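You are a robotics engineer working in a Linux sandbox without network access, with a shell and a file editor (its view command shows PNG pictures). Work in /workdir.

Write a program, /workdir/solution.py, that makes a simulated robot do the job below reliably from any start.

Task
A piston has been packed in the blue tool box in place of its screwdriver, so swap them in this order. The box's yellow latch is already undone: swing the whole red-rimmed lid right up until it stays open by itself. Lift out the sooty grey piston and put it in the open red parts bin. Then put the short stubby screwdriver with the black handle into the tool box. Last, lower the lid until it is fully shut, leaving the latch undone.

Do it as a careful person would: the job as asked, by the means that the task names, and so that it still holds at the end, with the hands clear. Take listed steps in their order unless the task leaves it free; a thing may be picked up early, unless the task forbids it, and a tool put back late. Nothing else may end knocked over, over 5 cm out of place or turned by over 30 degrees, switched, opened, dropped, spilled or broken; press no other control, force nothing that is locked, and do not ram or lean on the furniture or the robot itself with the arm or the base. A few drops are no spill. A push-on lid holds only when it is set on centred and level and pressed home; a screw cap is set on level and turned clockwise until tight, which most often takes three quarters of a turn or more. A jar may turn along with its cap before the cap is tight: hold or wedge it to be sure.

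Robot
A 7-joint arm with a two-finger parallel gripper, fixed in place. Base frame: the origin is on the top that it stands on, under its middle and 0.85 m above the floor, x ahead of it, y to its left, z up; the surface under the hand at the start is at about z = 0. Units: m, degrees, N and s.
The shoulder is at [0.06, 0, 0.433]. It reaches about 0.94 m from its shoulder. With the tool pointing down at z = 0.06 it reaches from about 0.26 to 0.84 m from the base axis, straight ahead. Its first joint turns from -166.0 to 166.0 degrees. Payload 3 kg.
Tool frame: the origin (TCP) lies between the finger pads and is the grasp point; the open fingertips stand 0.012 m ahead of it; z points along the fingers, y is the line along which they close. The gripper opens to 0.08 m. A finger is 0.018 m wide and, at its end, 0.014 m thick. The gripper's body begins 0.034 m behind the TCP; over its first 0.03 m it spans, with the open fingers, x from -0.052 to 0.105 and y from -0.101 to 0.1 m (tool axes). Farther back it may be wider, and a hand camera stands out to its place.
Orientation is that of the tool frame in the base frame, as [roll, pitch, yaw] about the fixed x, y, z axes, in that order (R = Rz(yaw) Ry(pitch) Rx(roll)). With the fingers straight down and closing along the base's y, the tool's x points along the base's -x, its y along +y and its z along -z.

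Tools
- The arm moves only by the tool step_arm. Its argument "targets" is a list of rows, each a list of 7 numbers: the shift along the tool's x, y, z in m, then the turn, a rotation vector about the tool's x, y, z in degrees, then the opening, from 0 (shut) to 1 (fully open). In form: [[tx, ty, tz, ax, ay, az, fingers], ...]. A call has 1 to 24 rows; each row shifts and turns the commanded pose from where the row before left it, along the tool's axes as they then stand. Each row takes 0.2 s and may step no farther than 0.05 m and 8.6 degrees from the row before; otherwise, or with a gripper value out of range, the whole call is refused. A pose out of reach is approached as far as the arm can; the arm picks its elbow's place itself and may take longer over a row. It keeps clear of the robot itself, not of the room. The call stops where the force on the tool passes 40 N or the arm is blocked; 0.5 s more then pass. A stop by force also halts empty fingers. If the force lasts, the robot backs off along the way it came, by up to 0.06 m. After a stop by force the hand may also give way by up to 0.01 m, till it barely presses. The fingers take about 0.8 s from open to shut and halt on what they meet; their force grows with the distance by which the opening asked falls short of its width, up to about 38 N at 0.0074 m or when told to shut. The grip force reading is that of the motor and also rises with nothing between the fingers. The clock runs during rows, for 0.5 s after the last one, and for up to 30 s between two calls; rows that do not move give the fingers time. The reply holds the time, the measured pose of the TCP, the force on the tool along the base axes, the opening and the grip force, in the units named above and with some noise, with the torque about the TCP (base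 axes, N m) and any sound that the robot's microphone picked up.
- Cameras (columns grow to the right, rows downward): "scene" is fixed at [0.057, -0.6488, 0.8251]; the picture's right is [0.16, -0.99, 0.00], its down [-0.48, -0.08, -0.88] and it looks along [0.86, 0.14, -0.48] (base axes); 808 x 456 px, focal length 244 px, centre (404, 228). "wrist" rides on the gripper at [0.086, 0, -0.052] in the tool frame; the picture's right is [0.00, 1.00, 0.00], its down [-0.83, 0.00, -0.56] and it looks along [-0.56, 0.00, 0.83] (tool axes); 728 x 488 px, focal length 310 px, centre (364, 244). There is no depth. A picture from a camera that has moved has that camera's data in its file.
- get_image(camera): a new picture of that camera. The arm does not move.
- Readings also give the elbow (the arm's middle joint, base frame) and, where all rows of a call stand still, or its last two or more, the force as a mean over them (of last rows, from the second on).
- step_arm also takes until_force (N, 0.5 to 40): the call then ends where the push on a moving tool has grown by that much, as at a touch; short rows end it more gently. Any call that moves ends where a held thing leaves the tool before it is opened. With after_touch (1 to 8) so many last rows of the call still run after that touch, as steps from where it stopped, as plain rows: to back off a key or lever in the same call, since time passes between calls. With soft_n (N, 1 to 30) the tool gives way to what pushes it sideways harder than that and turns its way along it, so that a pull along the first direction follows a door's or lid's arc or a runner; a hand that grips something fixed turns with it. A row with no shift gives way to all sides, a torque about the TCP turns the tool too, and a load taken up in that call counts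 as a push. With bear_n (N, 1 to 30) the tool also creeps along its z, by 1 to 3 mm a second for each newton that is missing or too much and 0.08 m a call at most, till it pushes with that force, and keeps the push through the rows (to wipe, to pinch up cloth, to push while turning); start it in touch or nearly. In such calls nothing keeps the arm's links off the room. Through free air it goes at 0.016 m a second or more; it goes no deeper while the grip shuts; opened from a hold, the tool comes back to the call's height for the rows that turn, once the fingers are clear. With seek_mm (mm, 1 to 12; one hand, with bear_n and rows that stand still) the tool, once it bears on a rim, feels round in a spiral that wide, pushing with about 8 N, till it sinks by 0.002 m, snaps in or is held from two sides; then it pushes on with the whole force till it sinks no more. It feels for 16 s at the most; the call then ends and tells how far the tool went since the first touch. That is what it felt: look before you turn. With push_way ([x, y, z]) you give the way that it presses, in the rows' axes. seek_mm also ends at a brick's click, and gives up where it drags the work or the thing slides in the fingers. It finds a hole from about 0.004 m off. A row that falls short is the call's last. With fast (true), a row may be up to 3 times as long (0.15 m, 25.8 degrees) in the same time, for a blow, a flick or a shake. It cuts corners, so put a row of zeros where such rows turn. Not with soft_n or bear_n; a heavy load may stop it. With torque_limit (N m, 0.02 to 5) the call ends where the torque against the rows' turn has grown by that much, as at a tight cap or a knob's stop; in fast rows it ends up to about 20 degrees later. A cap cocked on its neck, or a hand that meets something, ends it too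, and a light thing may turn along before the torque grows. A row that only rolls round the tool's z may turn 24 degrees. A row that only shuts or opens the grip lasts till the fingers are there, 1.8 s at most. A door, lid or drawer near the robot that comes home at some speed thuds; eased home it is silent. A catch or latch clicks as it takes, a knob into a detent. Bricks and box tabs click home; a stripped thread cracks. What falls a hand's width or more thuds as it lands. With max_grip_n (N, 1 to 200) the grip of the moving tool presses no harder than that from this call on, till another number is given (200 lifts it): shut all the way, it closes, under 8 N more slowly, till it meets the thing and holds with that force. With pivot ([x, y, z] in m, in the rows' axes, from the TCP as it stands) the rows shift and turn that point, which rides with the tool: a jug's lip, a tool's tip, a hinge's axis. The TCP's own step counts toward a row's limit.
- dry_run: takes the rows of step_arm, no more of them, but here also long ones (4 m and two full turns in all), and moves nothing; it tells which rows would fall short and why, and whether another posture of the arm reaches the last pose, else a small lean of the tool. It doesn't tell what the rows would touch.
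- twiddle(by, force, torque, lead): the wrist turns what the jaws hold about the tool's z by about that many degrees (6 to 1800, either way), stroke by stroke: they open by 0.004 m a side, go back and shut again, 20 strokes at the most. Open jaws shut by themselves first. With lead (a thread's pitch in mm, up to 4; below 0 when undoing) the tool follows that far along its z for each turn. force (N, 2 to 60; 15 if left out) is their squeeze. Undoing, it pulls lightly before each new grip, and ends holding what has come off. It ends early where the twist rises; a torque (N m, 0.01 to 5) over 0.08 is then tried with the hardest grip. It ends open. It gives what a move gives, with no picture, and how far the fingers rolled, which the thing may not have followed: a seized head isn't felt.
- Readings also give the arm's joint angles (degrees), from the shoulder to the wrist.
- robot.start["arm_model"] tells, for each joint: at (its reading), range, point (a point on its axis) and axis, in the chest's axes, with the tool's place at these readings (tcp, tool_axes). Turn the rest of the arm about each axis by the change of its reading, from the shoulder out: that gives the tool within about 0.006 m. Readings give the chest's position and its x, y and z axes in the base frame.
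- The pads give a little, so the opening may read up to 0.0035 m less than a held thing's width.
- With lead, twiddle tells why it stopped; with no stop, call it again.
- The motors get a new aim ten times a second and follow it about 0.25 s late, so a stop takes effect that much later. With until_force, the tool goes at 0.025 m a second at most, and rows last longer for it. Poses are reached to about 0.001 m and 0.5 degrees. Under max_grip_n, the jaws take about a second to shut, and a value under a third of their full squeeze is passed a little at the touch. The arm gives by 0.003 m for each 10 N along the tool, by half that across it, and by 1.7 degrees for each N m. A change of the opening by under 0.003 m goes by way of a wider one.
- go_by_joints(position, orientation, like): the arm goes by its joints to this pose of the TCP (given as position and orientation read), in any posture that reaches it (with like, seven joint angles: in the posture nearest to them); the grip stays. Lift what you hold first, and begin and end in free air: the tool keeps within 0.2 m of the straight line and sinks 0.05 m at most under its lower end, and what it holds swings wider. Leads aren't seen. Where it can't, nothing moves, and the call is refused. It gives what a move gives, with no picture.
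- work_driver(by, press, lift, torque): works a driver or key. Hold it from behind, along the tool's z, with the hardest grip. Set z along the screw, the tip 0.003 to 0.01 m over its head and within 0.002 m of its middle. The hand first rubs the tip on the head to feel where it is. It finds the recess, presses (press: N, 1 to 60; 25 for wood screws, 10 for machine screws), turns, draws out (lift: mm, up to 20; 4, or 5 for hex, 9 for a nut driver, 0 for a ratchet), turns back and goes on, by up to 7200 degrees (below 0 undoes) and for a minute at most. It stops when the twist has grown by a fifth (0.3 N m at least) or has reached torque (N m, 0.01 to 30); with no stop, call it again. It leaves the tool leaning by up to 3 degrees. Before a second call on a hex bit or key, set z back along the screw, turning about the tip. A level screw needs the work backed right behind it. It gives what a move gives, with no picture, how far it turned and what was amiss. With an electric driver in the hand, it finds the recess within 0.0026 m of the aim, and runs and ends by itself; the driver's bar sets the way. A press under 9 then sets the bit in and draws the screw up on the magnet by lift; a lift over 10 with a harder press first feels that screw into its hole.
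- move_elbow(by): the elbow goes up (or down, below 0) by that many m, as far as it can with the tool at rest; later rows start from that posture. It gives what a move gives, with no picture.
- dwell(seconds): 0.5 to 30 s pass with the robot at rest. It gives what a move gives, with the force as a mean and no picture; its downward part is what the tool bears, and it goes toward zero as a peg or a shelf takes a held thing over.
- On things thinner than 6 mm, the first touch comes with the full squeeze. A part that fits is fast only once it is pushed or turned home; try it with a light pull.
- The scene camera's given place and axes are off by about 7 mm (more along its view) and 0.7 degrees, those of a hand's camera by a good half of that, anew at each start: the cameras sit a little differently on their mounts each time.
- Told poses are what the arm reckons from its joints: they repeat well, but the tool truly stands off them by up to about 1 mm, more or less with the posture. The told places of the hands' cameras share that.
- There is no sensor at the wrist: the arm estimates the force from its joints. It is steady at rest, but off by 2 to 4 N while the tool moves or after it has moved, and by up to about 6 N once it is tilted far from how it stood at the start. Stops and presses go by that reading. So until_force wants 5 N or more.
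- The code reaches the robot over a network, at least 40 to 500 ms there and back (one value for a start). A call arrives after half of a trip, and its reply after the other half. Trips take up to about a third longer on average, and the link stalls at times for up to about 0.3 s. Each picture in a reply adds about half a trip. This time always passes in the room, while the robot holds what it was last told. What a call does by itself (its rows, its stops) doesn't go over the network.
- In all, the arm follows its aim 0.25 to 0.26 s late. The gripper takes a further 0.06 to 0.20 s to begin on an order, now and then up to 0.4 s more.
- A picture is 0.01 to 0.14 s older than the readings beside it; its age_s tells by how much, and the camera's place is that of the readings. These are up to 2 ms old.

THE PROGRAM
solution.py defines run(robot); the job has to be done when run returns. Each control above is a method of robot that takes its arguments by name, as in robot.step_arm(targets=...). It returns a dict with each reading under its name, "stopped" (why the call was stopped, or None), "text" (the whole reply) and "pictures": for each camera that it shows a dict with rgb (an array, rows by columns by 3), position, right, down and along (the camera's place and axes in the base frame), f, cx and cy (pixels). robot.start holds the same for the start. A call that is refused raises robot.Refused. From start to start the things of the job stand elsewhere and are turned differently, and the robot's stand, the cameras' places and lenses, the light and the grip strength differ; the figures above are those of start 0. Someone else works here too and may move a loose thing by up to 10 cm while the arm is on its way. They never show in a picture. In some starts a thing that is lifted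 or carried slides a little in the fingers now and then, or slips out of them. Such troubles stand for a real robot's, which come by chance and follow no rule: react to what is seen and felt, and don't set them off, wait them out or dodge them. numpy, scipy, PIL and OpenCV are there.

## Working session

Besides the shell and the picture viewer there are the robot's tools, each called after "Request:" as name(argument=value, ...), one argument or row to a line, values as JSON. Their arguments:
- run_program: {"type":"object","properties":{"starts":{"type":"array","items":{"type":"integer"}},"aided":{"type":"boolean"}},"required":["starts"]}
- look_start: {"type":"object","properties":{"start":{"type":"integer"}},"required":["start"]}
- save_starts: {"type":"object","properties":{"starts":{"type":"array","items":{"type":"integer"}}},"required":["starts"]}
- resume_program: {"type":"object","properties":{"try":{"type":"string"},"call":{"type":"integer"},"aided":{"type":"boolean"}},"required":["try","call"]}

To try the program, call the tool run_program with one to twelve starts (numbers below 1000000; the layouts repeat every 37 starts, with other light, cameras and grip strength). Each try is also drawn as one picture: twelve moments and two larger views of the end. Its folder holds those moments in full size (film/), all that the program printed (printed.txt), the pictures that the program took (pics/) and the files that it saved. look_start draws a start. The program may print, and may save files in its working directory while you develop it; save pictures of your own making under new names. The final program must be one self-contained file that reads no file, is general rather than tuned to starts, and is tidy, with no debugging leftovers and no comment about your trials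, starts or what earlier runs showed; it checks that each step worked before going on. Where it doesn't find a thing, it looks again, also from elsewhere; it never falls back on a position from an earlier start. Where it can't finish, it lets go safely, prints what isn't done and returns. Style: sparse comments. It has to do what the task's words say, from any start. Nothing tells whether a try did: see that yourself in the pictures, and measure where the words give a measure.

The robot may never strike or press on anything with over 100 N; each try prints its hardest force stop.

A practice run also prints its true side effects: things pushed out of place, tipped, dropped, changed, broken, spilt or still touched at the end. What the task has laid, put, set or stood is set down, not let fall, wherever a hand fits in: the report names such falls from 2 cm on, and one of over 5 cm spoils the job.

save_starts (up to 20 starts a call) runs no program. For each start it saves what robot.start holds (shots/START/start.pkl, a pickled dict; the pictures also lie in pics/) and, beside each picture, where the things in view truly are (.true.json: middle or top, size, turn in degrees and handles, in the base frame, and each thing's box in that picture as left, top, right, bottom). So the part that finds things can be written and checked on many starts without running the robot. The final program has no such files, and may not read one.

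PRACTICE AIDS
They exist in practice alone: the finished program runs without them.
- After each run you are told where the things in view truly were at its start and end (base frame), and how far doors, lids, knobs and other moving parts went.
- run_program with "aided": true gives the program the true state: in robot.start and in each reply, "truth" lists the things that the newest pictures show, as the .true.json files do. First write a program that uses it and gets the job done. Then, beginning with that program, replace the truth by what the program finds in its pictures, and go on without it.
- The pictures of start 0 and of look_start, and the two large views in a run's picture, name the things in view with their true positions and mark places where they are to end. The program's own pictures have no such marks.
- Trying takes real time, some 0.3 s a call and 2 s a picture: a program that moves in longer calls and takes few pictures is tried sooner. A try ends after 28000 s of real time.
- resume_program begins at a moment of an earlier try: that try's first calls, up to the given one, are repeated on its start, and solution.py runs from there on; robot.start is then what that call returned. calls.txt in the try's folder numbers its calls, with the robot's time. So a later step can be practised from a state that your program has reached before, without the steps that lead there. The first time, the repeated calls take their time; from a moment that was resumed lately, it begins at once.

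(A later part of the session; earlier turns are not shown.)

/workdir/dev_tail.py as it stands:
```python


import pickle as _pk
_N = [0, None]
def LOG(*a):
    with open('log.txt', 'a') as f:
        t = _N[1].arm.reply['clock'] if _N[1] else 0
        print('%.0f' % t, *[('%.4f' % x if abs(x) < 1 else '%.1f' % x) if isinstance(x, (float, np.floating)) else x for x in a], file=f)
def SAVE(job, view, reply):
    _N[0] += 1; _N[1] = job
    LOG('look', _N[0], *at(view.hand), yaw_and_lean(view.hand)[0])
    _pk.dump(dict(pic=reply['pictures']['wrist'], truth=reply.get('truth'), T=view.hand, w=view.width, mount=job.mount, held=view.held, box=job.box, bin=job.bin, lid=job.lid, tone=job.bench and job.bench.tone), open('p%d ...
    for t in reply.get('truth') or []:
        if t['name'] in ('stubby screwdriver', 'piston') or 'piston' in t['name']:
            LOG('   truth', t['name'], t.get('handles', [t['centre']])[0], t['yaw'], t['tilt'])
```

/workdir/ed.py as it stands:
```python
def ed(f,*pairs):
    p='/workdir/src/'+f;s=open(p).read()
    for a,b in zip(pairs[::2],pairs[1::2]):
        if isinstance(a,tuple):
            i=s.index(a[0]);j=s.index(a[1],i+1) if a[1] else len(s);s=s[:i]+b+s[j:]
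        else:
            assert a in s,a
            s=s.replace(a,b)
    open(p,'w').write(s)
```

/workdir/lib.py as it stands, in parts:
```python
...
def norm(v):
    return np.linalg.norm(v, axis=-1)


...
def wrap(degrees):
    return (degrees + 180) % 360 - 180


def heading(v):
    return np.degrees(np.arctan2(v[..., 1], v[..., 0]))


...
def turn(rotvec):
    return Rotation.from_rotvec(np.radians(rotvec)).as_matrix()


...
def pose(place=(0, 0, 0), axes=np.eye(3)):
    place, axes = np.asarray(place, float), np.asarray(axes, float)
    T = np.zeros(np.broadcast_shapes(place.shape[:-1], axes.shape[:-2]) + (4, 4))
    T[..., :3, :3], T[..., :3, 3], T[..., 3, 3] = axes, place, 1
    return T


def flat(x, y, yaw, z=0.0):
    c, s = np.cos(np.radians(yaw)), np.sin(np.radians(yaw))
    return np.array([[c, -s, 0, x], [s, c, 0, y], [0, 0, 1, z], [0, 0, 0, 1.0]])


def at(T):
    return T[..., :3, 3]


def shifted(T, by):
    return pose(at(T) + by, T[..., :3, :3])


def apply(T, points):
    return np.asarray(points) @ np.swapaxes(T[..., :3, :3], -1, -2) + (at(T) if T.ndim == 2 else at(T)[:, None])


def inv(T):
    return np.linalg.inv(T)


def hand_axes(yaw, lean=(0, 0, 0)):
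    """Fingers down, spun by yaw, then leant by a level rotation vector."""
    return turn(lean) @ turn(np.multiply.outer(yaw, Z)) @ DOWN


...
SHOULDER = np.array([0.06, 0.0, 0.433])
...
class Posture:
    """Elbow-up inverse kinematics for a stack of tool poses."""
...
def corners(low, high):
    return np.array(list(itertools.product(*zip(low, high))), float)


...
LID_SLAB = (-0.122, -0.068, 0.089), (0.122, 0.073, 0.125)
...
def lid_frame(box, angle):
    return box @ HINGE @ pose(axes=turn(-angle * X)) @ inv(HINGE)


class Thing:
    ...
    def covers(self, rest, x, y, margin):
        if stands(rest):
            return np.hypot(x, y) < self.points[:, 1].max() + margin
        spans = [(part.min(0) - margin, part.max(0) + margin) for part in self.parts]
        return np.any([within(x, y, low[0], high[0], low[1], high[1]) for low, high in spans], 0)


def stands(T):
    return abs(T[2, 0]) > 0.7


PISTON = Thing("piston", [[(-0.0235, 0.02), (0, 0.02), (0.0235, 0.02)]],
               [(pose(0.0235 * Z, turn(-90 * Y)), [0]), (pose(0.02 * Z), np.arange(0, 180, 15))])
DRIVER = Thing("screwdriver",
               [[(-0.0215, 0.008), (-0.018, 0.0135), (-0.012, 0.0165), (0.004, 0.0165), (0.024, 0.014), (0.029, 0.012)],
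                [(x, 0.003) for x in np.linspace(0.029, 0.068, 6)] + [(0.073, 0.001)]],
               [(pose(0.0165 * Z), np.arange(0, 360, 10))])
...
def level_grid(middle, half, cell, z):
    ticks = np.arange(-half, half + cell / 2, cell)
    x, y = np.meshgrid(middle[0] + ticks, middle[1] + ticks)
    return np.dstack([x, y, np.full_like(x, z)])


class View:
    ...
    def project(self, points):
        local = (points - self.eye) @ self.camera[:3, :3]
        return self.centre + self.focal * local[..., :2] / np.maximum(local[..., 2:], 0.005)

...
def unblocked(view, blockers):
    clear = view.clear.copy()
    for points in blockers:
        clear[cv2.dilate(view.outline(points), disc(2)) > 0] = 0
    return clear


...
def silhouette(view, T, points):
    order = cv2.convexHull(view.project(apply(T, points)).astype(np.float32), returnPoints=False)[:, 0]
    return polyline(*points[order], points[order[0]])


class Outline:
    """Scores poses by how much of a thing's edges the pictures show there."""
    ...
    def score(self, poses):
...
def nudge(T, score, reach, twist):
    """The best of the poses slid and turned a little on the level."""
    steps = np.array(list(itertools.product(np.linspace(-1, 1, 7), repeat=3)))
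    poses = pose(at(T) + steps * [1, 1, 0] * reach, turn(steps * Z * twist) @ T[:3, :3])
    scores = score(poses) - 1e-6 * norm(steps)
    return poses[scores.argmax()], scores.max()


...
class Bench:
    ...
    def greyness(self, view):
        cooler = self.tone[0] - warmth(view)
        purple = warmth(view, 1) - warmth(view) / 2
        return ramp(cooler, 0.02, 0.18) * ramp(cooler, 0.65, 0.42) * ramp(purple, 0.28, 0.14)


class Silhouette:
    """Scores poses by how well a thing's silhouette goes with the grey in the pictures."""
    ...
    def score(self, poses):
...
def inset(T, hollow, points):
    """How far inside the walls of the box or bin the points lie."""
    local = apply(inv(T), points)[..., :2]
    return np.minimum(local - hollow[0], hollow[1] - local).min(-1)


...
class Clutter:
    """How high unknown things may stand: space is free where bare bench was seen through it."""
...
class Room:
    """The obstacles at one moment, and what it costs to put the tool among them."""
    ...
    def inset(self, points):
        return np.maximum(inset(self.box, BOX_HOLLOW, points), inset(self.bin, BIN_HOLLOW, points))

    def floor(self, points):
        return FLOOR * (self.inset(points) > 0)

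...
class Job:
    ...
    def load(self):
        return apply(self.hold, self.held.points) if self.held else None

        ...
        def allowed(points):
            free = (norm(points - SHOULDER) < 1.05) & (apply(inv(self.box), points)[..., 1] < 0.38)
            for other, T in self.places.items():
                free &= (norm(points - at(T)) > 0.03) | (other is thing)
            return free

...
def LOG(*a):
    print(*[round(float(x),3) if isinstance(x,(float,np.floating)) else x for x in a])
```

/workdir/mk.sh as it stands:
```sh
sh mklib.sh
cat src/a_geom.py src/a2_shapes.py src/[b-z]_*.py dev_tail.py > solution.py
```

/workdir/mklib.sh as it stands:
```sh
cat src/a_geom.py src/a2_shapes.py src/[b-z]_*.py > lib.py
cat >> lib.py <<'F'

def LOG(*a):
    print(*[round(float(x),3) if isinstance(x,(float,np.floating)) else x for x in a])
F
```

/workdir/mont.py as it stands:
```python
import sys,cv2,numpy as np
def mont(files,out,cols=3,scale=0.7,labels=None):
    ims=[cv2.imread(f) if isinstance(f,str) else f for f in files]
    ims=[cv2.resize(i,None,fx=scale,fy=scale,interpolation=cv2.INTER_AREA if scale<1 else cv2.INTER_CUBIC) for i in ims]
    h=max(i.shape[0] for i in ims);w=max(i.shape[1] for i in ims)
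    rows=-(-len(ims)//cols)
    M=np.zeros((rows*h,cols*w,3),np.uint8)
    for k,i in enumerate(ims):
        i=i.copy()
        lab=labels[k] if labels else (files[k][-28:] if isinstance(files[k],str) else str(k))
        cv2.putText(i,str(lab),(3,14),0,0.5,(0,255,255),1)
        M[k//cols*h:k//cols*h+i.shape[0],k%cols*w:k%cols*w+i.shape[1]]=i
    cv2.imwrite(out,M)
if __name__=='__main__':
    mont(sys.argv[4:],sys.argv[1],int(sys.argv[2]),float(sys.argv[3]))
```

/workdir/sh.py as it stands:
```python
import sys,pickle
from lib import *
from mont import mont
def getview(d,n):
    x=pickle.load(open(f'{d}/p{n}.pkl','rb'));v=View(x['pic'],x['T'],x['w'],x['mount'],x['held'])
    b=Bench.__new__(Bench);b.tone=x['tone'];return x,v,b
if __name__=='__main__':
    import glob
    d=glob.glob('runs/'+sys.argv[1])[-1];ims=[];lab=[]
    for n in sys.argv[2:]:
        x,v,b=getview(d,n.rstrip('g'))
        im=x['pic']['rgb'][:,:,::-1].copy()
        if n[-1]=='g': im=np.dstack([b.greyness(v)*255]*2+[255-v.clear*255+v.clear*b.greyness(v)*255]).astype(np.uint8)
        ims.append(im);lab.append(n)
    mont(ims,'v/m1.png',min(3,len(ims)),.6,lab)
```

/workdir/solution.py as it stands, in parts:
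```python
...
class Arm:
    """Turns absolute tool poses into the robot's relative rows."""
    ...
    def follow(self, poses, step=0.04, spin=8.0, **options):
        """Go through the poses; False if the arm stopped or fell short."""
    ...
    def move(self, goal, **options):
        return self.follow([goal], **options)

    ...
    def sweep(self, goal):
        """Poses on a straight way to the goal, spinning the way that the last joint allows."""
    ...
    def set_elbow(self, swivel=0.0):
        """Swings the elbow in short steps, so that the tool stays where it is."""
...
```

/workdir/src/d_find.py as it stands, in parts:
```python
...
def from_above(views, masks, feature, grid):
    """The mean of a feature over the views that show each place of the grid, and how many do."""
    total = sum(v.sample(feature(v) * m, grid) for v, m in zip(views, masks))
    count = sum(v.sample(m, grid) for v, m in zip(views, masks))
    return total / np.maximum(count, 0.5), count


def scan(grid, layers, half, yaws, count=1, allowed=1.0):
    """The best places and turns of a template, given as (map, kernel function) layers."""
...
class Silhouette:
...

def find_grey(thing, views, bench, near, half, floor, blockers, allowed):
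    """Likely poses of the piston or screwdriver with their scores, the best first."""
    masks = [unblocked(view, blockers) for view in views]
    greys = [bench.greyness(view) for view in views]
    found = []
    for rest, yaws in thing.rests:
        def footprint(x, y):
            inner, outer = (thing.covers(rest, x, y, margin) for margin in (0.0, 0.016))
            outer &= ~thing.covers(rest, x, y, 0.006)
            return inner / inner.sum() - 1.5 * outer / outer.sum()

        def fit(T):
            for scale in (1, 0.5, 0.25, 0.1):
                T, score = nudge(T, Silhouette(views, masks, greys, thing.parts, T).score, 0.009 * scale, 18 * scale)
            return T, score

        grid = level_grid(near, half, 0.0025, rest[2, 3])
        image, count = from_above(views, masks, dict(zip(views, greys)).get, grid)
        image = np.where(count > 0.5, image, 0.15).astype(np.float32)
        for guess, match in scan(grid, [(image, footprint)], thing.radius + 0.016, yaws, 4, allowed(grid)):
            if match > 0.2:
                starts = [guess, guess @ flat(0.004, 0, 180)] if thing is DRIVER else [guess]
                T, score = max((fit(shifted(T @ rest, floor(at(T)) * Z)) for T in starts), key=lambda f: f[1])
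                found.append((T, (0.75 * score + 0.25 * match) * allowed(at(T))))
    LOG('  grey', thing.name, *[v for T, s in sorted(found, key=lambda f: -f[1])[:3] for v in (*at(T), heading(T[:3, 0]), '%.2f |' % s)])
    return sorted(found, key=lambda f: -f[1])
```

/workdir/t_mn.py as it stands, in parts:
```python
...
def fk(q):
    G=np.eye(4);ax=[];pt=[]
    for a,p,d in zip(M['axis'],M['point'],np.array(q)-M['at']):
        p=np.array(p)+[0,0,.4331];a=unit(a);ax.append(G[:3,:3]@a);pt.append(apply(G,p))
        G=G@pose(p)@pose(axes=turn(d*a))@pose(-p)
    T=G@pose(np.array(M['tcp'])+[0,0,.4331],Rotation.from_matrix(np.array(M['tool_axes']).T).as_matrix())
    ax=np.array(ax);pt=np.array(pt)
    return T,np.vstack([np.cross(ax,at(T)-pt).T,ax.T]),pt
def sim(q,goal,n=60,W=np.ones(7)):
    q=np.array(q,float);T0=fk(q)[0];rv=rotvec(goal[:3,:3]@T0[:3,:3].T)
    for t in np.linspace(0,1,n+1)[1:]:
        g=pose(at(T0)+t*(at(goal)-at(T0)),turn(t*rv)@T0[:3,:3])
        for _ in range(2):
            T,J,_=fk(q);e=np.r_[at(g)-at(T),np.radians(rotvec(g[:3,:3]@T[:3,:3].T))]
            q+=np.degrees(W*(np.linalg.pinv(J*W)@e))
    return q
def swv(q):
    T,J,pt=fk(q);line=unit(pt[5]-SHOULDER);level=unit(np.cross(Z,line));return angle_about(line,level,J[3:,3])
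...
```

View /workdir/v/m1.png

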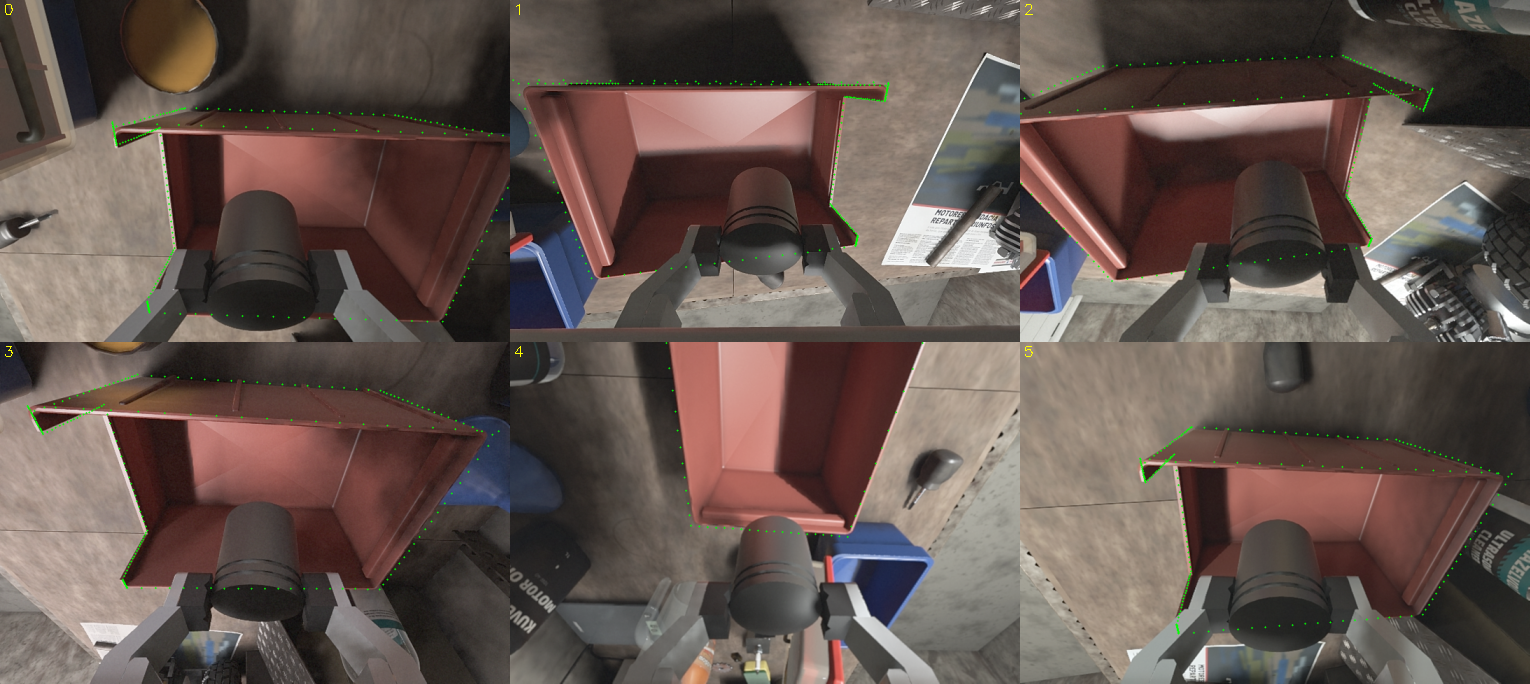

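```bash
cd /workdir && cat > crop.py <<'E'
import glob,sys
from sh import *
ims=[];lab=[]
for a in sys.argv[1:]:
  d,ns=a.split(':')
  for n in ns.split(','):
    x,v,b=getview('runs/'+d,n)
    t=[t for t in x['truth'] if 'stubby' in t['name']]
    if not t: continue
    t=t[0]
    T=flat(*t['handles'][0][:2],t['yaw'],t['handles'][0][2])
    c=v.project(np.array(t['centre'])).round().astype(int)
    im=x['pic']['rgb'][:,:,::-1].copy();g=np.dstack([b.greyness(v)*255]*2+[255-v.clear*255+v.clear*b.greyness(v)*255]).astype(np.uint8)
    s=2
    for I,l in((im,''),(g,'g')):
        I=cv2.resize(cv2.getRectSubPix(I,(170,170),tuple(map(float,c))),None,fx=s,fy=s,interpolation=cv2.INTER_CUBIC)
        if l:
          for part in DRIVER.parts:
            cv2.polylines(I,[cv2.convexHull(((v.project(apply(T,part))-c+85)*s).astype(np.int32))],True,(0,255,0),1)
        ims.append(I);lab.append(d[-2:]+':'+n)
mont(ims,'v/m1.png',4,.8,lab)
E
python crop.py 013_start30:6,12,13,20 013_start14:15,18,19 013_start18:21
```

```text
(no output)
```

View /workdir/v/m1.png

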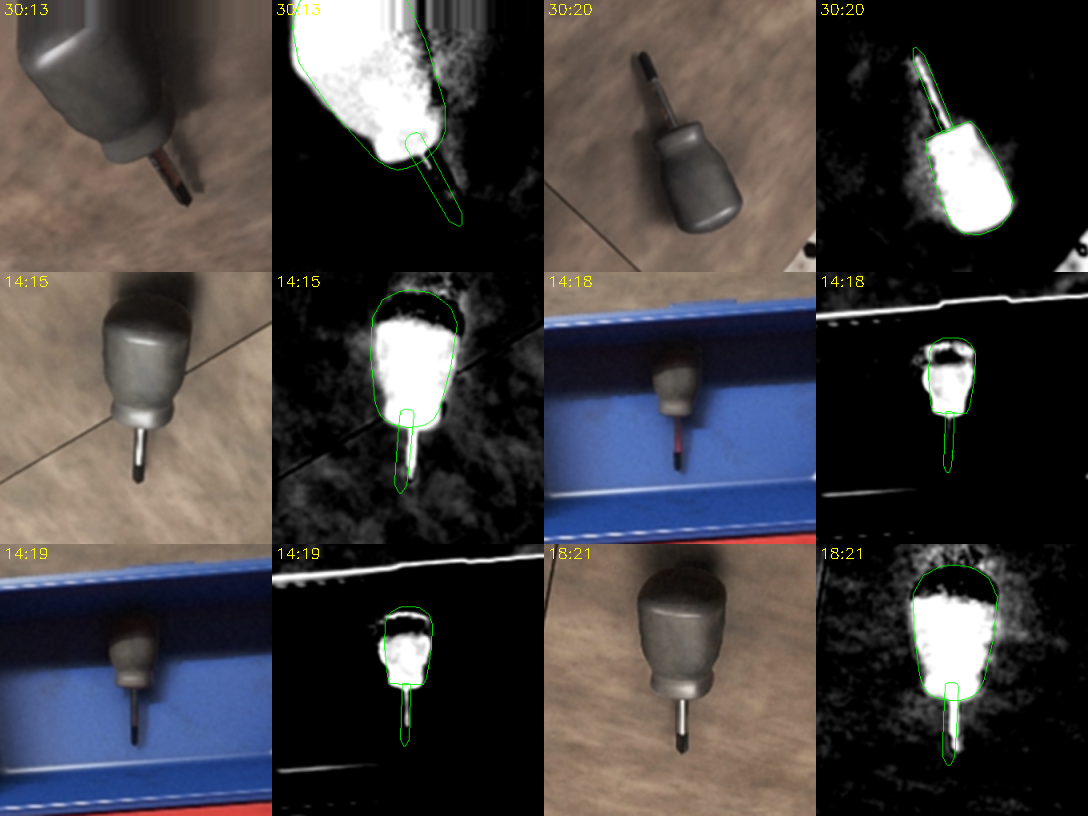

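```bash
cd /workdir && cat > t_ref.py <<'E'
import glob,sys,lib
from sh import *
lib.LOG=lambda *a:None
np.set_printoptions(suppress=True,precision=1,linewidth=160)
def true_pose(t):
    if 'stubby' in t['name']: return DRIVER,flat(*t['handles'][0][:2],t['yaw'],t['handles'][0][2])
    if t['tilt']<20: return PISTON,pose(t['centre'],turn(-90*Y))
    return None,None
def refine(thing,v,m,g,T,w):
    edges=lambda view,T:[e for part in thing.parts for e in silhouette(view,T,part)]
    for scale,gap in ((1,3),(.5,2.5),(.25,2),(.1,1.5)):
        s=Silhouette([v],[m],[g],thing.parts,T);o=Outline([v],[m],edges,T,gap)
        T,sc=nudge(T,lambda P:s.score(P)+(w*o.score(P) if w else 0),.009*scale,18*scale)
    return T,s.score(T[None])[0],o.score(T[None])[0]
R=[]
for f in sorted(glob.glob('runs/01[123]_*/p*.pkl')):
    d,n=f.rsplit('/p',1);n=int(n[:-4])
    if '30' in d[-2:] and n>22: continue
    x,v,b=getview(d,n)
    if x['tone'] is None or x['held'] is not None: continue
    for t in x['truth']:
        if t['name'] not in('stubby screwdriver','sooty piston'): continue
        th,T=true_pose(t)
        if th is None: continue
        c=v.project(at(T))
        if not(180<c[0]<550 and 50<c[1]<400): continue
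        if norm(at(T)[:2]-at(v.hand)[:2])>.12 or (x['lid']==0 and norm(at(T)-at(x['box']))<.12): continue
        m=unblocked(v,[apply(lid_frame(x['box'],x['lid']),corners(*LID_SLAB))]);g=b.greyness(v)
        row=[]
        for w in(0,.5,1,2):
            F,s,o=refine(th,v,m,g,shifted(T,(.003,-.003,0)),w)
            A=T if th is DRIVER else flat(*at(T)[:2],heading(v.hand[:3,0]),T[2,3])
            row+=[*(at(inv(A)@F)[:2]*1000),heading((inv(T)@F)[:3,0])*(th is DRIVER),s*100,o*100]
        inb=norm(at(T)-at(x['box']))<.12
        R.append((th.name,'hover' if v.hand[2,3]<.25 else 'top',inb,row))
for k in sorted({r[:3] for r in R}):
    A=np.array([r[3] for r in R if r[:3]==k]).reshape(-1,4,5);print(k,len(A))
    for i in range(4): print('   mean',A[:,i].mean(0),'sd',A[:,i,:3].std(0),'max',np.abs(A[:,i,:3]).max(0),'min',A[:,i,3:].min(0))
E
time python t_ref.py
```

```text
('piston', 'hover', np.False_) 6
   mean [-0.7 -0.1  0.  89.9 94.3] sd [1.4 1.9 0. ] max [2.7 3.2 0. ] min [88.6 92.1]
   mean [-0.3 -0.2  0.  89.7 96. ] sd [1.4 1.8 0. ] max [2.1 3.  0. ] min [88.2 95. ]
   mean [-0.2 -0.2  0.  89.5 96.3] sd [1.3 1.8 0. ] max [1.8 3.  0. ] min [88.1 95.3]
   mean [-0.2 -0.1  0.  89.5 96.3] sd [1.3 1.8 0. ] max [1.8 3.  0. ] min [88.5 95.5]
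('piston', 'hover', np.True_) 26
   mean [ 1.6  0.4  0.  85.9 84.3] sd [2.3 1.6 0. ] max [5.3 3.1 0. ] min [70.8 62.4]
   mean [ 1.   0.4  0.  85.  91.4] sd [1.6 1.4 0. ] max [3.8 2.7 0. ] min [72.4 85.6]
   mean [ 0.9  0.4  0.  84.4 92.2] sd [1.5 1.4 0. ] max [3.5 2.4 0. ] min [71.  87.6]
   mean [ 0.7  0.3  0.  84.4 92.3] sd [1.4 1.4 0. ] max [3.5 2.3 0. ] min [71.6 85.5]
('piston', 'top', np.False_) 13
   mean [-0.4  0.2  0.  87.8 91.3] sd [1.9 1.9 0. ] max [3.6 2.9 0. ] min [81.3 69.2]
   mean [-0.2  0.2  0.  87.5 94.1] sd [1.6 2.1 0. ] max [3.1 3.2 0. ] min [79.5 77.1]
   mean [-0.1  0.3  0.  87.4 94.4] sd [1.5 2.2 0. ] max [2.8 3.2 0. ] min [79.9 78.2]
   mean [-0.   0.3  0.  87.2 94.5] sd [1.5 2.1 0. ] max [2.8 3.4 0. ] min [79.9 78.2]
('piston', 'top', np.True_) 17
   mean [ 1.4  0.3  0.  93.5 95.4] sd [1.6 1.8 0. ] max [4.8 4.7 0. ] min [82.5 86.7]
   mean [ 1.2  0.3  0.  93.5 96.5] sd [1.5 1.7 0. ] max [4.5 3.4 0. ] min [82.2 91. ]
   mean [ 1.2  0.3  0.  93.5 96.6] sd [1.4 1.6 0. ] max [4.5 2.8 0. ] min [82.1 90.9]
   mean [ 1.   0.4  0.  93.2 96.8] sd [1.4 1.7 0. ] max [4.2 3.6 0. ] min [82.1 91.3]
('screwdriver', 'hover', np.False_) 36
   mean [ 2.7  1.1 -0.7 86.3 51.5] sd [2.9 1.4 2.2] max [8.4 3.1 4.5] min [75.3 32.8]
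   mean [ 1.   1.  -0.7 85.  59.2] sd [1.3 1.5 2. ] max [3.5 3.  4.2] min [72.7 47.3]
   mean [ 0.8  0.9 -0.6 84.6 59.9] sd [1.4 1.4 1.7] max [3.5 3.  3. ] min [70.7 49.1]
   mean [ 0.7  0.8 -0.6 84.4 60. ] sd [1.3 1.4 1.7] max [3.5 3.  3. ] min [70.6 49.3]
('screwdriver', 'hover', np.True_) 6
   mean [-1.1 -0.7  1.6 82.5 69.8] sd [1.7 1.5 2.1] max [3.3 2.5 5.1] min [80.5 61.6]
   mean [ 0.4 -0.7  0.  82.  80.7] sd [1.3 1.6 1.1] max [2.7 3.1 2.4] min [79.8 76. ]
   mean [ 0.6 -0.5 -0.2 81.3 81.3] sd [1.3 1.6 1.2] max [2.7 2.8 2.4] min [79.3 76.9]
   mean [ 1.4 -0.5 -0.1 80.2 82.2] sd [1.2 1.7 1.1] max [3.  2.8 2.4] min [77.4 78.1]
('screwdriver', 'top', np.False_) 20
   mean [ 2.1  0.8 -0.3 89.6 62.4] sd [1.6 1.6 1.9] max [4.5 2.9 4.5] min [86.1 56.4]
   mean [ 1.3  0.7 -0.4 89.  66.6] sd [1.3 1.8 1.7] max [3.5 3.4 4.5] min [85.2 59.9]
   mean [ 1.2  0.8 -0.5 88.6 67. ] sd [1.3 1.7 1.9] max [3.4 4.1 4.5] min [84.  60.1]
   mean [ 1.1  0.4 -0.3 87.8 67.3] sd [1.4 1.7 1.7] max [4.3 3.4 4.5] min [74.4 60.1]
('screwdriver', 'top', np.True_) 34
   mean [-1.2 -4.4 -1.2 69.6 63.2] sd [3.9 7.1 5.9] max [15.9 20.2 19.8] min [20.1 13.3]
   mean [-1.1 -4.  -1.8 69.  68.4] sd [3.7 6.4 5.7] max [12.7 20.2 18.3] min [19.  16.8]
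   mean [-1.8 -3.4  1.5 67.1 70.3] sd [4.7 5.8 9.1] max [16.4 20.2 31.5] min [10.9 20.2]
   mean [-1.6 -1.8  6.  63.7 71.9] sd [ 4.3  5.1 10.5] max [13.2 17.2 31.5] min [ 7.5 19.6]
real	0m46.730s
user	0m44.398s
sys	0m4.549s
```

```bash
cd /workdir && python - <<'E'
from ed import ed
ed('d_find.py',('def find_grey',"    LOG('  grey'"),'''def fit_grey(thing, views, masks, greys, T):
    def edges(view, T):
        return [edge for part in thing.parts for edge in silhouette(view, T, part)]

    for scale, gap in ((1, 3.0), (0.5, 2.5), (0.25, 2.0), (0.1, 1.5)):
        area, outline = Silhouette(views, masks, greys, thing.parts, T), Outline(views, masks, edges, T, gap)
        T, score = nudge(T, lambda poses: 0.6 * area.score(poses) + 0.4 * outline.score(poses), 0.009 * scale, 18 * scale)
    return T, score


def find_grey(thing, views, bench, near, half, floor, blockers, allowed):
    """Likely poses of the piston or screwdriver with their scores, the best first."""
    masks = [unblocked(view, blockers) for view in views]
    greys = [bench.greyness(view) for view in views]
    found = []
    for rest, yaws in thing.rests:
        def footprint(x, y):
            inner, outer = (thing.covers(rest, x, y, margin) for margin in (0.0, 0.016))
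            outer &= ~thing.covers(rest, x, y, 0.006)
            return inner / inner.sum() - 1.5 * outer / outer.sum()

        grid = level_grid(near, half, 0.0025, rest[2, 3])
        image, count = from_above(views, masks, dict(zip(views, greys)).get, grid)
        image = np.where(count > 0.5, image, 0.15).astype(np.float32)
        for guess, match in scan(grid, [(image, footprint)], thing.radius + 0.016, yaws, 4, allowed(grid)):
            if match > 0.2:
                starts = [guess] if stands(rest) else [guess, guess @ flat(0.004, 0, 180 if thing is DRIVER else 90)]
                fits = [fit_grey(thing, views, masks, greys, shifted(T @ rest, floor(at(T)) * Z)) for T in starts]
                T, score = max(fits, key=lambda fit: fit[1])
                found.append((T, (0.8 * score + 0.2 * match) * allowed(at(T))))
''')
E
sh mk.sh; cat > t_rec.py <<'E'
import glob,sys,lib,time
from sh import *
from multiprocessing import Pool
lib.LOG=lambda *a:None
def one(f):
    cv2.setNumThreads(1)
    d,n=f.rsplit('/p',1);n=int(n[:-4]);R=[]
    if d.endswith('013_start30') and n>21 or d.endswith('013_start14') and n>21: return R
    x,v,b=getview(d,n)
    if x['tone'] is None or x['held'] is not None or x['bin'] is None or not x['truth']: return R
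    tr={}
    for t in x['truth']:
        if t['name']=='stubby screwdriver': tr[DRIVER]=t['handles'][0],t
        if t['name']=='sooty piston': tr[PISTON]=t['centre'],t
    room=Room(x['box'],x['lid'],x['bin'],Clutter(at(x['box'])),{})
    hover_=v.hand[2,3]<.25
    for th in(DRIVER,PISTON):
        t0=time.process_time()
        F=find_grey(th,[v],b,at(v.hand),.16 if hover_ else .3,room.floor,[apply(lid_frame(x['box'],x['lid']),corners(*LID_SLAB))],lambda p:(norm(p-SHOULDER)<1.05)&(apply(inv(x['box']),p)[...,1]<.38))
        seen=set()
        for T,s in F:
            k='none';e=(0,0)
            for o,(c,t) in tr.items():
                if norm(at(T)[:2]-c[:2])<.03:
                    k=o.name;e=(norm(at(T)[:2]-c[:2])*1000,wrap(heading(T[:3,0])-t['yaw']) if o is DRIVER else 90*((t['tilt']%180<20)!=stands(T)))
            if k in seen: continue
            seen.add(k);R.append((th.name,k,round(float(s),2),d[5:].replace('_start','/')+':%d'%n,round(e[0]),round(e[1]),bool(norm(at(T)[:2]-at(v.hand)[:2])<.09),bool(room.inset(at(T))>0),at(T)[:2].round(2).tolist(),time.process_time()-t0))
    return R
if __name__=='__main__':
    R=sum(Pool(2).map(one,sorted(sum([glob.glob('runs/%s*/p*.pkl'%a) for a in sys.argv[1:]],[]))),[])
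    pickle.dump(R,open('rec.pkl','wb'))
    for k in sorted({r[:2] for r in R}):
        A=sorted([r for r in R if r[:2]==k and (r[6] or k[0]!=k[1])],key=lambda r:r[2]*(1 if k[0]==k[1] else -1))
        print(k,len(A),'median',A[len(A)//2][2],*['%s %s%s'%(r[2],r[3],'in'*r[7])+(str(r[8]) if k[1]=='none' else '')+';' for r in A[:12]])
        if k[0]==k[1]: print('   errors',*[r[2:6] for r in R if r[:2]==k and r[2]>.68 and (r[4]>5 or abs(r[5])>8)])
    print(np.mean([r[-1] for r in R]))
E
export OMP_NUM_THREADS=1; time python t_rec.py 011 012 013
```

```text
('piston', 'none') 141 median 0.52 0.74 012/24:7[0.5, 0.17]; 0.72 012/2:10[0.51, 0.17]; 0.68 012/2:12[0.53, 0.18]; 0.67 012/14:9[0.48, 0.18]; 0.67 012/29:7[0.47, 0.15]; 0.67 012/29:9[0.48, 0.18]; 0.66 011/3:10[0.48, 0.17]; 0.66 012/12:9[0.48, 0.18]; 0.66 013/0:7[0.38, 0.18]; 0.66 013/18:10[0.38, 0.18]; 0.66 013/30:7[0.46, -0.22]; 0.65 011/3:12[0.41, 0.31];
('piston', 'piston') 60 median 0.92 0.83 013/18:17in; 0.83 013/23:10in; 0.84 011/3:14in; 0.84 012/14:16in; 0.84 013/0:10in; 0.84 013/0:12in; 0.84 013/0:13in; 0.84 013/30:10in; 0.85 012/12:13in; 0.85 012/14:13in; 0.85 012/2:19in; 0.85 012/24:13in;
   errors
('piston', 'screwdriver') 125 median 0.64 0.77 012/2:27in; 0.76 011/3:22in; 0.75 012/12:24in; 0.75 012/14:38in; 0.75 012/24:27in; 0.75 013/18:26in; 0.75 013/24:16in; 0.74 012/2:25in; 0.74 012/29:22in; 0.74 013/18:27in; 0.74 013/18:28in; 0.73 012/14:36in;
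('screwdriver', 'none') 157 median 0.5 0.64 012/24:7[0.51, 0.18]; 0.63 012/2:10[0.51, 0.18]; 0.6 012/2:12[0.53, 0.18]; 0.6 013/0:7[0.38, 0.18]; 0.6 013/18:25in[0.67, 0.12]; 0.59 011/3:10[0.47, 0.18]; 0.59 012/14:32[0.48, 0.18]; 0.59 013/18:10[0.38, 0.18]; 0.58 012/14:9[0.48, 0.18]; 0.58 012/24:9[0.52, 0.18]; 0.58 013/14:7[0.48, 0.18]; 0.58 013/18:27in[0.67, 0.12];
('screwdriver', 'piston') 69 median 0.64 0.75 013/0:14in; 0.73 012/14:30in; 0.71 012/12:18in; 0.7 012/14:14in; 0.7 013/14:14in; 0.69 012/14:13in; 0.69 012/2:16in; 0.69 012/24:13in; 0.69 013/0:10in; 0.69 013/14:10in; 0.69 013/24:10in; 0.68 012/12:13in;
('screwdriver', 'screwdriver') 88 median 0.78 0.64 012/14:28; 0.64 012/14:29; 0.65 013/30:14; 0.65 013/30:17; 0.66 013/18:21; 0.67 012/14:20; 0.67 013/30:19; 0.67 013/30:21; 0.68 012/14:23; 0.68 013/14:15; 0.68 013/18:22; 0.68 013/30:13;
   errors
0.7390888639270071
real	2m23.152s
user	3m38.635s
sys	0m43.985s
```

```bash
cd /workdir && python - <<'E'
import pickle,numpy as np
R=pickle.load(open('rec.pkl','rb'))
def z(r):
    d,n=r[3].split(':');return pickle.load(open('runs/%s/p%s.pkl'%(d.replace('/','_start'),n),'rb'))['T'][2,3]
for th in('screwdriver','piston'):
  A=[r+(z(r),) for r in R if r[:2]==(th,th)]
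  for top in(0,1):
    for near in(1,0):
      for inn in(0,1):
        print(th,'top',top,'near',near,'in',inn,*sorted(int(r[2]*100) for r in A if (r[-1]>.25)==top and r[6]==near and r[7]==inn))
print([r[2:6] for r in R if r[0]==r[1] and r[2]>.58 and (r[4]>5 or abs(r[5])>8)])
E
```

```text
screwdriver top 0 near 1 in 0 64 64 65 65 66 67 67 67 68 68 68 68 68 69 69 70 70 72 72 73 74 74 74 74 75 75 76 76 76 76 77 77 77 77 77 78 78 78 79 79 79 81
screwdriver top 0 near 1 in 1 78 79 81 82 82 82
screwdriver top 0 near 0 in 0 39 65 72 73 75
screwdriver top 0 near 0 in 1
screwdriver top 1 near 1 in 0 76 76 76 77 77 77 78 79 79 79 79 79 79 80 80 80 80 83
screwdriver top 1 near 1 in 1 76 79 79 79 80 80 80 80 81 81 81 81 82 82 82 82 82 82 83 83 83 84
screwdriver top 1 near 0 in 0 38 50 59 59 60 63 64 64 66 66 67 67 67 70 70 73 73 76 76 78 78 78 78 78 78 78 78 79
screwdriver top 1 near 0 in 1 61 74
piston top 0 near 1 in 0
piston top 0 near 1 in 1 83 83 84 84 84 84 84 84 85 85 85 85 85 85 85 87 88 88 92 92 93 93 93 94 94 94 94 94 95 96 96 97
piston top 0 near 0 in 0
piston top 0 near 0 in 1 62
piston top 1 near 1 in 0
piston top 1 near 1 in 1 88 88 90 90 90 91 91 91 91 91 92 93 93 94 95 96 96 96 96 97 97 97 97 97 97 97 97 97
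piston top 1 near 0 in 0
piston top 1 near 0 in 1 52 61 69 75 76 77 78 85 89
[(0.67, '012/12:15', 8, -7), (0.6, '012/24:21', 11, -13), (0.61, '013/14:21', 9, -114), (0.59, '013/24:12', 10, -14)]
```

```bash
cd /workdir && cat > t_ik.py <<'E'
from t_mn import *
for x,lean in((.34,0),(.36,12),(.36,25),(.40,0),(.40,8),(.45,0),(.5,-8),(.54,-15),(.55,0),(.6,0)):
  print(x,lean,[ (z,Posture(pose((x,0,z),hand_axes(90,lean*Y))).joints[0,[1,3,5]].round().tolist()) for z in(.16,.18,.2,.25)])
E
python t_ik.py
```

```text
0.34 0 [(0.16, [2.0, 176.0, 3.0]), (0.18, [-5.0, 177.0, 8.0]), (0.2, [-11.0, 177.0, 14.0]), (0.25, [-26.0, 177.0, 29.0])]
0.36 12 [(0.16, [4.0, 165.0, 23.0]), (0.18, [-1.0, 166.0, 27.0]), (0.2, [-6.0, 166.0, 31.0]), (0.25, [-16.0, 166.0, 43.0])]
0.36 25 [(0.16, [8.0, 156.0, 40.0]), (0.18, [4.0, 157.0, 44.0]), (0.2, [0.0, 157.0, 47.0]), (0.25, [-8.0, 157.0, 57.0])]
0.4 0 [(0.16, [7.0, 166.0, 8.0]), (0.18, [2.0, 166.0, 12.0]), (0.2, [-3.0, 167.0, 16.0]), (0.25, [-14.0, 167.0, 27.0])]
0.4 8 [(0.16, [7.0, 161.0, 20.0]), (0.18, [3.0, 161.0, 24.0]), (0.2, [-1.0, 162.0, 28.0]), (0.25, [-11.0, 161.0, 38.0])]
0.45 0 [(0.16, [11.0, 157.0, 12.0]), (0.18, [7.0, 158.0, 15.0]), (0.2, [3.0, 158.0, 19.0]), (0.25, [-6.0, 158.0, 28.0])]
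0.5 -8 [(0.16, [16.0, 152.0, 3.0]), (0.18, [12.0, 153.0, 6.0]), (0.2, [9.0, 154.0, 10.0]), (0.25, [-1.0, 154.0, 18.0])]
0.54 -15 [(0.16, [31.0, 116.0, -18.0]), (0.18, [29.0, 116.0, -20.0]), (0.2, [13.0, 150.0, 2.0]), (0.25, [4.0, 151.0, 10.0])]
0.55 0 [(0.16, [21.0, 138.0, 20.0]), (0.18, [18.0, 139.0, 23.0]), (0.2, [15.0, 139.0, 26.0]), (0.25, [8.0, 139.0, 33.0])]
0.6 0 [(0.16, [26.0, 129.0, 25.0]), (0.18, [24.0, 129.0, 27.0]), (0.2, [21.0, 129.0, 30.0]), (0.25, [14.0, 129.0, 36.0])]
```

```bash
cd /workdir && sh mk.sh && cat >> solution.py <<'E'

def run(robot):
    arm = Arm(robot); F = pose((.06,0,0)) @ flat(0,0,-70) @ pose((-.06,0,0)); out=[]
    arm.follow(arm.sweep(pose((.5,0,.42),hand_axes(90))))
    for x,lean,sw,zs in ((.45,(-1,0),0,.18),(.45,(-1,0),14,.31),(.45,(-1,0),14,.18),(.36,(0,12),14,.19),(.36,(0,12),20,.15),(.54,(0,-15),0,.18),(.54,(0,-15),25,.18),(.45,(10,0),0,.18),(.55,(0,0),14,.18),(.75,(15,-10),30,.18)):
        P=lambda z:F@pose((x,0,z),hand_axes(90,(*lean,0)))
        arm.follow(arm.sweep(P(.35)));arm.set_elbow(0)
        arm.move(P(zs));arm.set_elbow(sw);tr=[(arm.pose,arm.joints)]
        for z in list(np.linspace(zs,.03,6)[1:])+[.1,.18,.25,.35]:
            arm.move(P(z),step=.01);tr.append((arm.pose,arm.joints))
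        out.append(((x,lean,sw,zs),tr));_pk.dump(out,open('kin.pkl','wb'))
E
```

```text
(no output)
```

Request:
run_program(
  starts=[3],
  aided=true,
)

```text
start 3: the program ran to its end; ended at 245 s after 131 calls; force stops 0; side effects: none; picture: runs/014_start3/film.png
truly, at the start (base frame, m): tool box lid middle [0.55, 0.004, 0.096], turned to -0.0 degrees (shut 0.0, open 100.0); stubby screwdriver middle [0.798, -0.068, 0.017], turned 113.0 degrees; yellow latch middle [0.529, -0.093, 0.102], turned to 79.8 degrees (shut 0.0, open 80.0); left red clip middle [0.574, -0.066, 0.104], turned to -0.0 degrees (shut 0.0, open 80.0); clear organiser cover middle [0.551, 0.004, 0.118], turned to -0.0 degrees (shut 0.0, open 85.0); right red clip middle [0.624, -0.066, 0.104], turned to -0.0 degrees (shut 0.0, open 80.0)
truly, at the end (base frame, m): tool box lid middle [0.55, 0.004, 0.096], turned to -0.0 degrees (shut 0.0, open 100.0); stubby screwdriver middle [0.798, -0.068, 0.017], turned 113.0 degrees
truly, parts that move: tool box lid turns from 0 (shut) to 100 (open) degrees: -0 at the start, -0 to -0 on the way, -0 at the end; yellow latch turns from 0 (shut) to 80 (open) degrees: 79.8 at the start, 79.8 to 79.8 on the way, 79.8 at the end; left red clip turns from 0 (shut) to 80 (open) degrees: -0 at the start, -0 to -0 on the way, -0 at the end; clear organiser cover turns from 0 (shut) to 85 (open) degrees: -0 at the start, -0 to -0 on the way, -0 at the end; right red clip turns from 0 (shut) to 80 (open) degrees: -0 at the start, -0 to -0 on the way, -0 at the end
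```

```bash
cd /workdir && cat > t_ik.py <<'E'
from t_mn import *
for k,tr in pickle.load(open('runs/014_start3/kin.pkl','rb')):
    print(k)
    for i,(T,q) in enumerate(tr):
        if i in(0,2,4,5,7,9):
          p=sim(tr[0][1],fk(q)[0],20);print('  %.2f'%T[2,3],q.round().astype(int),round(swv(q)),'| minnorm',p.round().astype(int)[[0,4]],round(swv(p)))
E
python t_ik.py; grep -c STOP runs/014_start3/log.txt; sh mk.sh
```

```text
(0.45, (-1, 0), 0, 0.18)
  0.18 [-66   7  -3 158  -2  15 -88] 0 | minnorm [-66  -2] 0
  0.12 [-67  20  -2 155  -1   5 -88] -1 | minnorm [-67  -1] -1
  0.06 [-68  33  -2 150  -1  -3 -88] -1 | minnorm [-68  -1] -1
  0.03 [-68  39  -2 148  -2  -6 -88] -1 | minnorm [-68  -1] -1
  0.18 [-68   7  -2 158  -3  15 -88] 0 | minnorm [-67  -2] 0
  0.35 [-68 -21  -1 154  -2  47 -88] 1 | minnorm [-67  -3] 1
(0.45, (-1, 0), 14, 0.31)
  0.31 [-30 -21 -42 156 -22  42 -73] 14 | minnorm [-30 -22] 14
  0.20 [-22   5 -46 158   9  19 -96] -4 | minnorm [-21   9] -4
  0.09 [ -49   29  -10  149   49    5 -126] -5 | minnorm [-49  50] -5
  0.03 [ -62   40    3  143   53   -3 -132] 2 | minnorm [-60  57] 1
  0.18 [ -24   10  -41  157   20   17 -104] -7 | minnorm [-25  20] -7
  0.35 [-27 -28 -44 152 -26  52 -70] 21 | minnorm [-31 -22] 18
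(0.45, (-1, 0), 14, 0.18)
  0.18 [-134   15   55  155  -41   21  -60] 13 | minnorm [-134  -41] 13
  0.12 [-116   27   34  149  -63   17  -43] 15 | minnorm [-117  -64] 16
  0.06 [-107   38   23  142  -80   15  -29] 15 | minnorm [-108  -80] 16
  0.03 [-105   43   20  137  -87   15  -23] 15 | minnorm [-105  -87] 16
  0.18 [-132   15   54  155  -40   20  -61] 12 | minnorm [-133  -41] 13
  0.35 [-119  -32   50  152   29   53 -112] -26 | minnorm [-198  -33] 28
(0.36, (0, 12), 14, 0.19)
  0.19 [  4 -13 -82 165 -28  32 -70] 13 | minnorm [  4 -28] 13
  0.13 [  51  -21 -134  160  -48   24  -56] 16 | minnorm [ 52 -47] 15
  0.06 [  59  -37 -148  152  -73   24  -38] 21 | minnorm [ 68 -67] 16
  0.03 [  56  -46 -147  147  -84   29  -32] 28 | minnorm [ 74 -74] 14
  0.18 [ 13 -20 -94 163 -41  35 -62] 20 | minnorm [ 13 -24] 11
  0.35 [-19 -48 -51 158 -34  74 -60] 40 | minnorm [-22 -31] 36
(0.36, (0, 12), 20, 0.15)
  0.15 [-146   20   63  162  -45   29  -59] 18 | minnorm [-146  -45] 18
  0.10 [-129   29   42  157  -62   26  -47] 21 | minnorm [-130  -63] 21
  0.05 [-121   39   32  151  -75   25  -37] 22 | minnorm [-122  -75] 23
  0.03 [-118   43   28  148  -80   24  -34] 22 | minnorm [-119  -80] 23
  0.18 [-122   -1   52  166    3   27  -92] -1 | minnorm [-166  -37] 18
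  0.35 [-107  -39   38  159   23   68 -110] -26 | minnorm [-200  -32] 39
(0.54, (0, -15), 0, 0.18)
  0.18 [-76  29  10 117 165 -20 106] 5 | minnorm [-76 165] 5
  0.12 [-72  36   6 116 163 -14 108] 3 | minnorm [-72 164] 3
  0.06 [-69  44   3 112 163  -9 109] 2 | minnorm [-69 163] 2
  0.03 [-68  49   2 110 163  -6 110] 1 | minnorm [-68 163] 1
  0.18 [-77  29  11 117 163 -20 107] 5 | minnorm [-76 165] 5
  0.29 [-90  18  24 116 165 -33 104] 8 | minnorm [-83 170] 5
(0.54, (0, -15), 25, 0.18)
  0.18 [-130   29   49  141  -79   18  -32] 22 | minnorm [-130  -79] 22
  0.12 [-123   39   40  135  -95   19  -19] 25 | minnorm [-123  -95] 25
  0.06 [-119   50   36  129 -108   21  -10] 29 | minnorm [-119 -108] 29
  0.03 [-118   55   34  125 -113   22   -7] 31 | minnorm [-118 -113] 31
  0.18 [-129   29   48  141  -78   17  -32] 21 | minnorm [-130  -78] 22
  0.35 [-116  -15   48  148   21   29 -105] -11 | minnorm [-180  -46] 28
(0.45, (10, 0), 0, 0.18)
  0.18 [ -66    8   -2  156   33   20 -120] 0 | minnorm [-66  33] 0
  0.12 [ -73   20    7  152   45   11 -131] 2 | minnorm [-71  46] 2
  0.06 [ -81   33   15  146   51    2 -140] 9 | minnorm [-79  55] 8
  0.03 [ -85   40   18  143   51   -2 -142] 13 | minnorm [-83  56] 12
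  0.18 [ -69    8    0  156   32   19 -119] 0 | minnorm [-66  33] 0
  0.35 [ -70  -20   -3  153   12   48 -101] 1 | minnorm [-69  12] 1
(0.55, (0, 0), 14, 0.18)
  0.18 [-110   23   36  138  -31   27  -68] 13 | minnorm [-110  -31] 13
  0.12 [-102   32   26  134  -40   21  -62] 14 | minnorm [-103  -40] 14
  0.06 [-96  41  18 130 -47  16 -56] 13 | minnorm [-96 -47] 13
  0.03 [-92  46  15 127 -49  14 -54] 11 | minnorm [-93 -50] 12
  0.18 [-110   23   36  138  -30   27  -69] 13 | minnorm [-110  -30] 14
  0.35 [-118   -6   48  136    6   48  -94] -4 | minnorm [-122    7] -5
(0.75, (15, -10), 30, 0.18)
  0.18 [-108   50   39  100  -23   32  -82] 29 | minnorm [-108  -23] 29
  0.12 [-104   56   35   98  -25   27  -83] 29 | minnorm [-104  -26] 29
  0.06 [-101   64   31   93  -26   24  -84] 29 | minnorm [-102  -27] 30
  0.03 [-100   68   30   90  -27   23  -84] 29 | minnorm [-100  -28] 30
  0.18 [-107   50   38  101  -23   32  -83] 29 | minnorm [-108  -23] 29
  0.35 [-115   35   49  100  -14   47  -84] 26 | minnorm [-115  -15] 26
2
```

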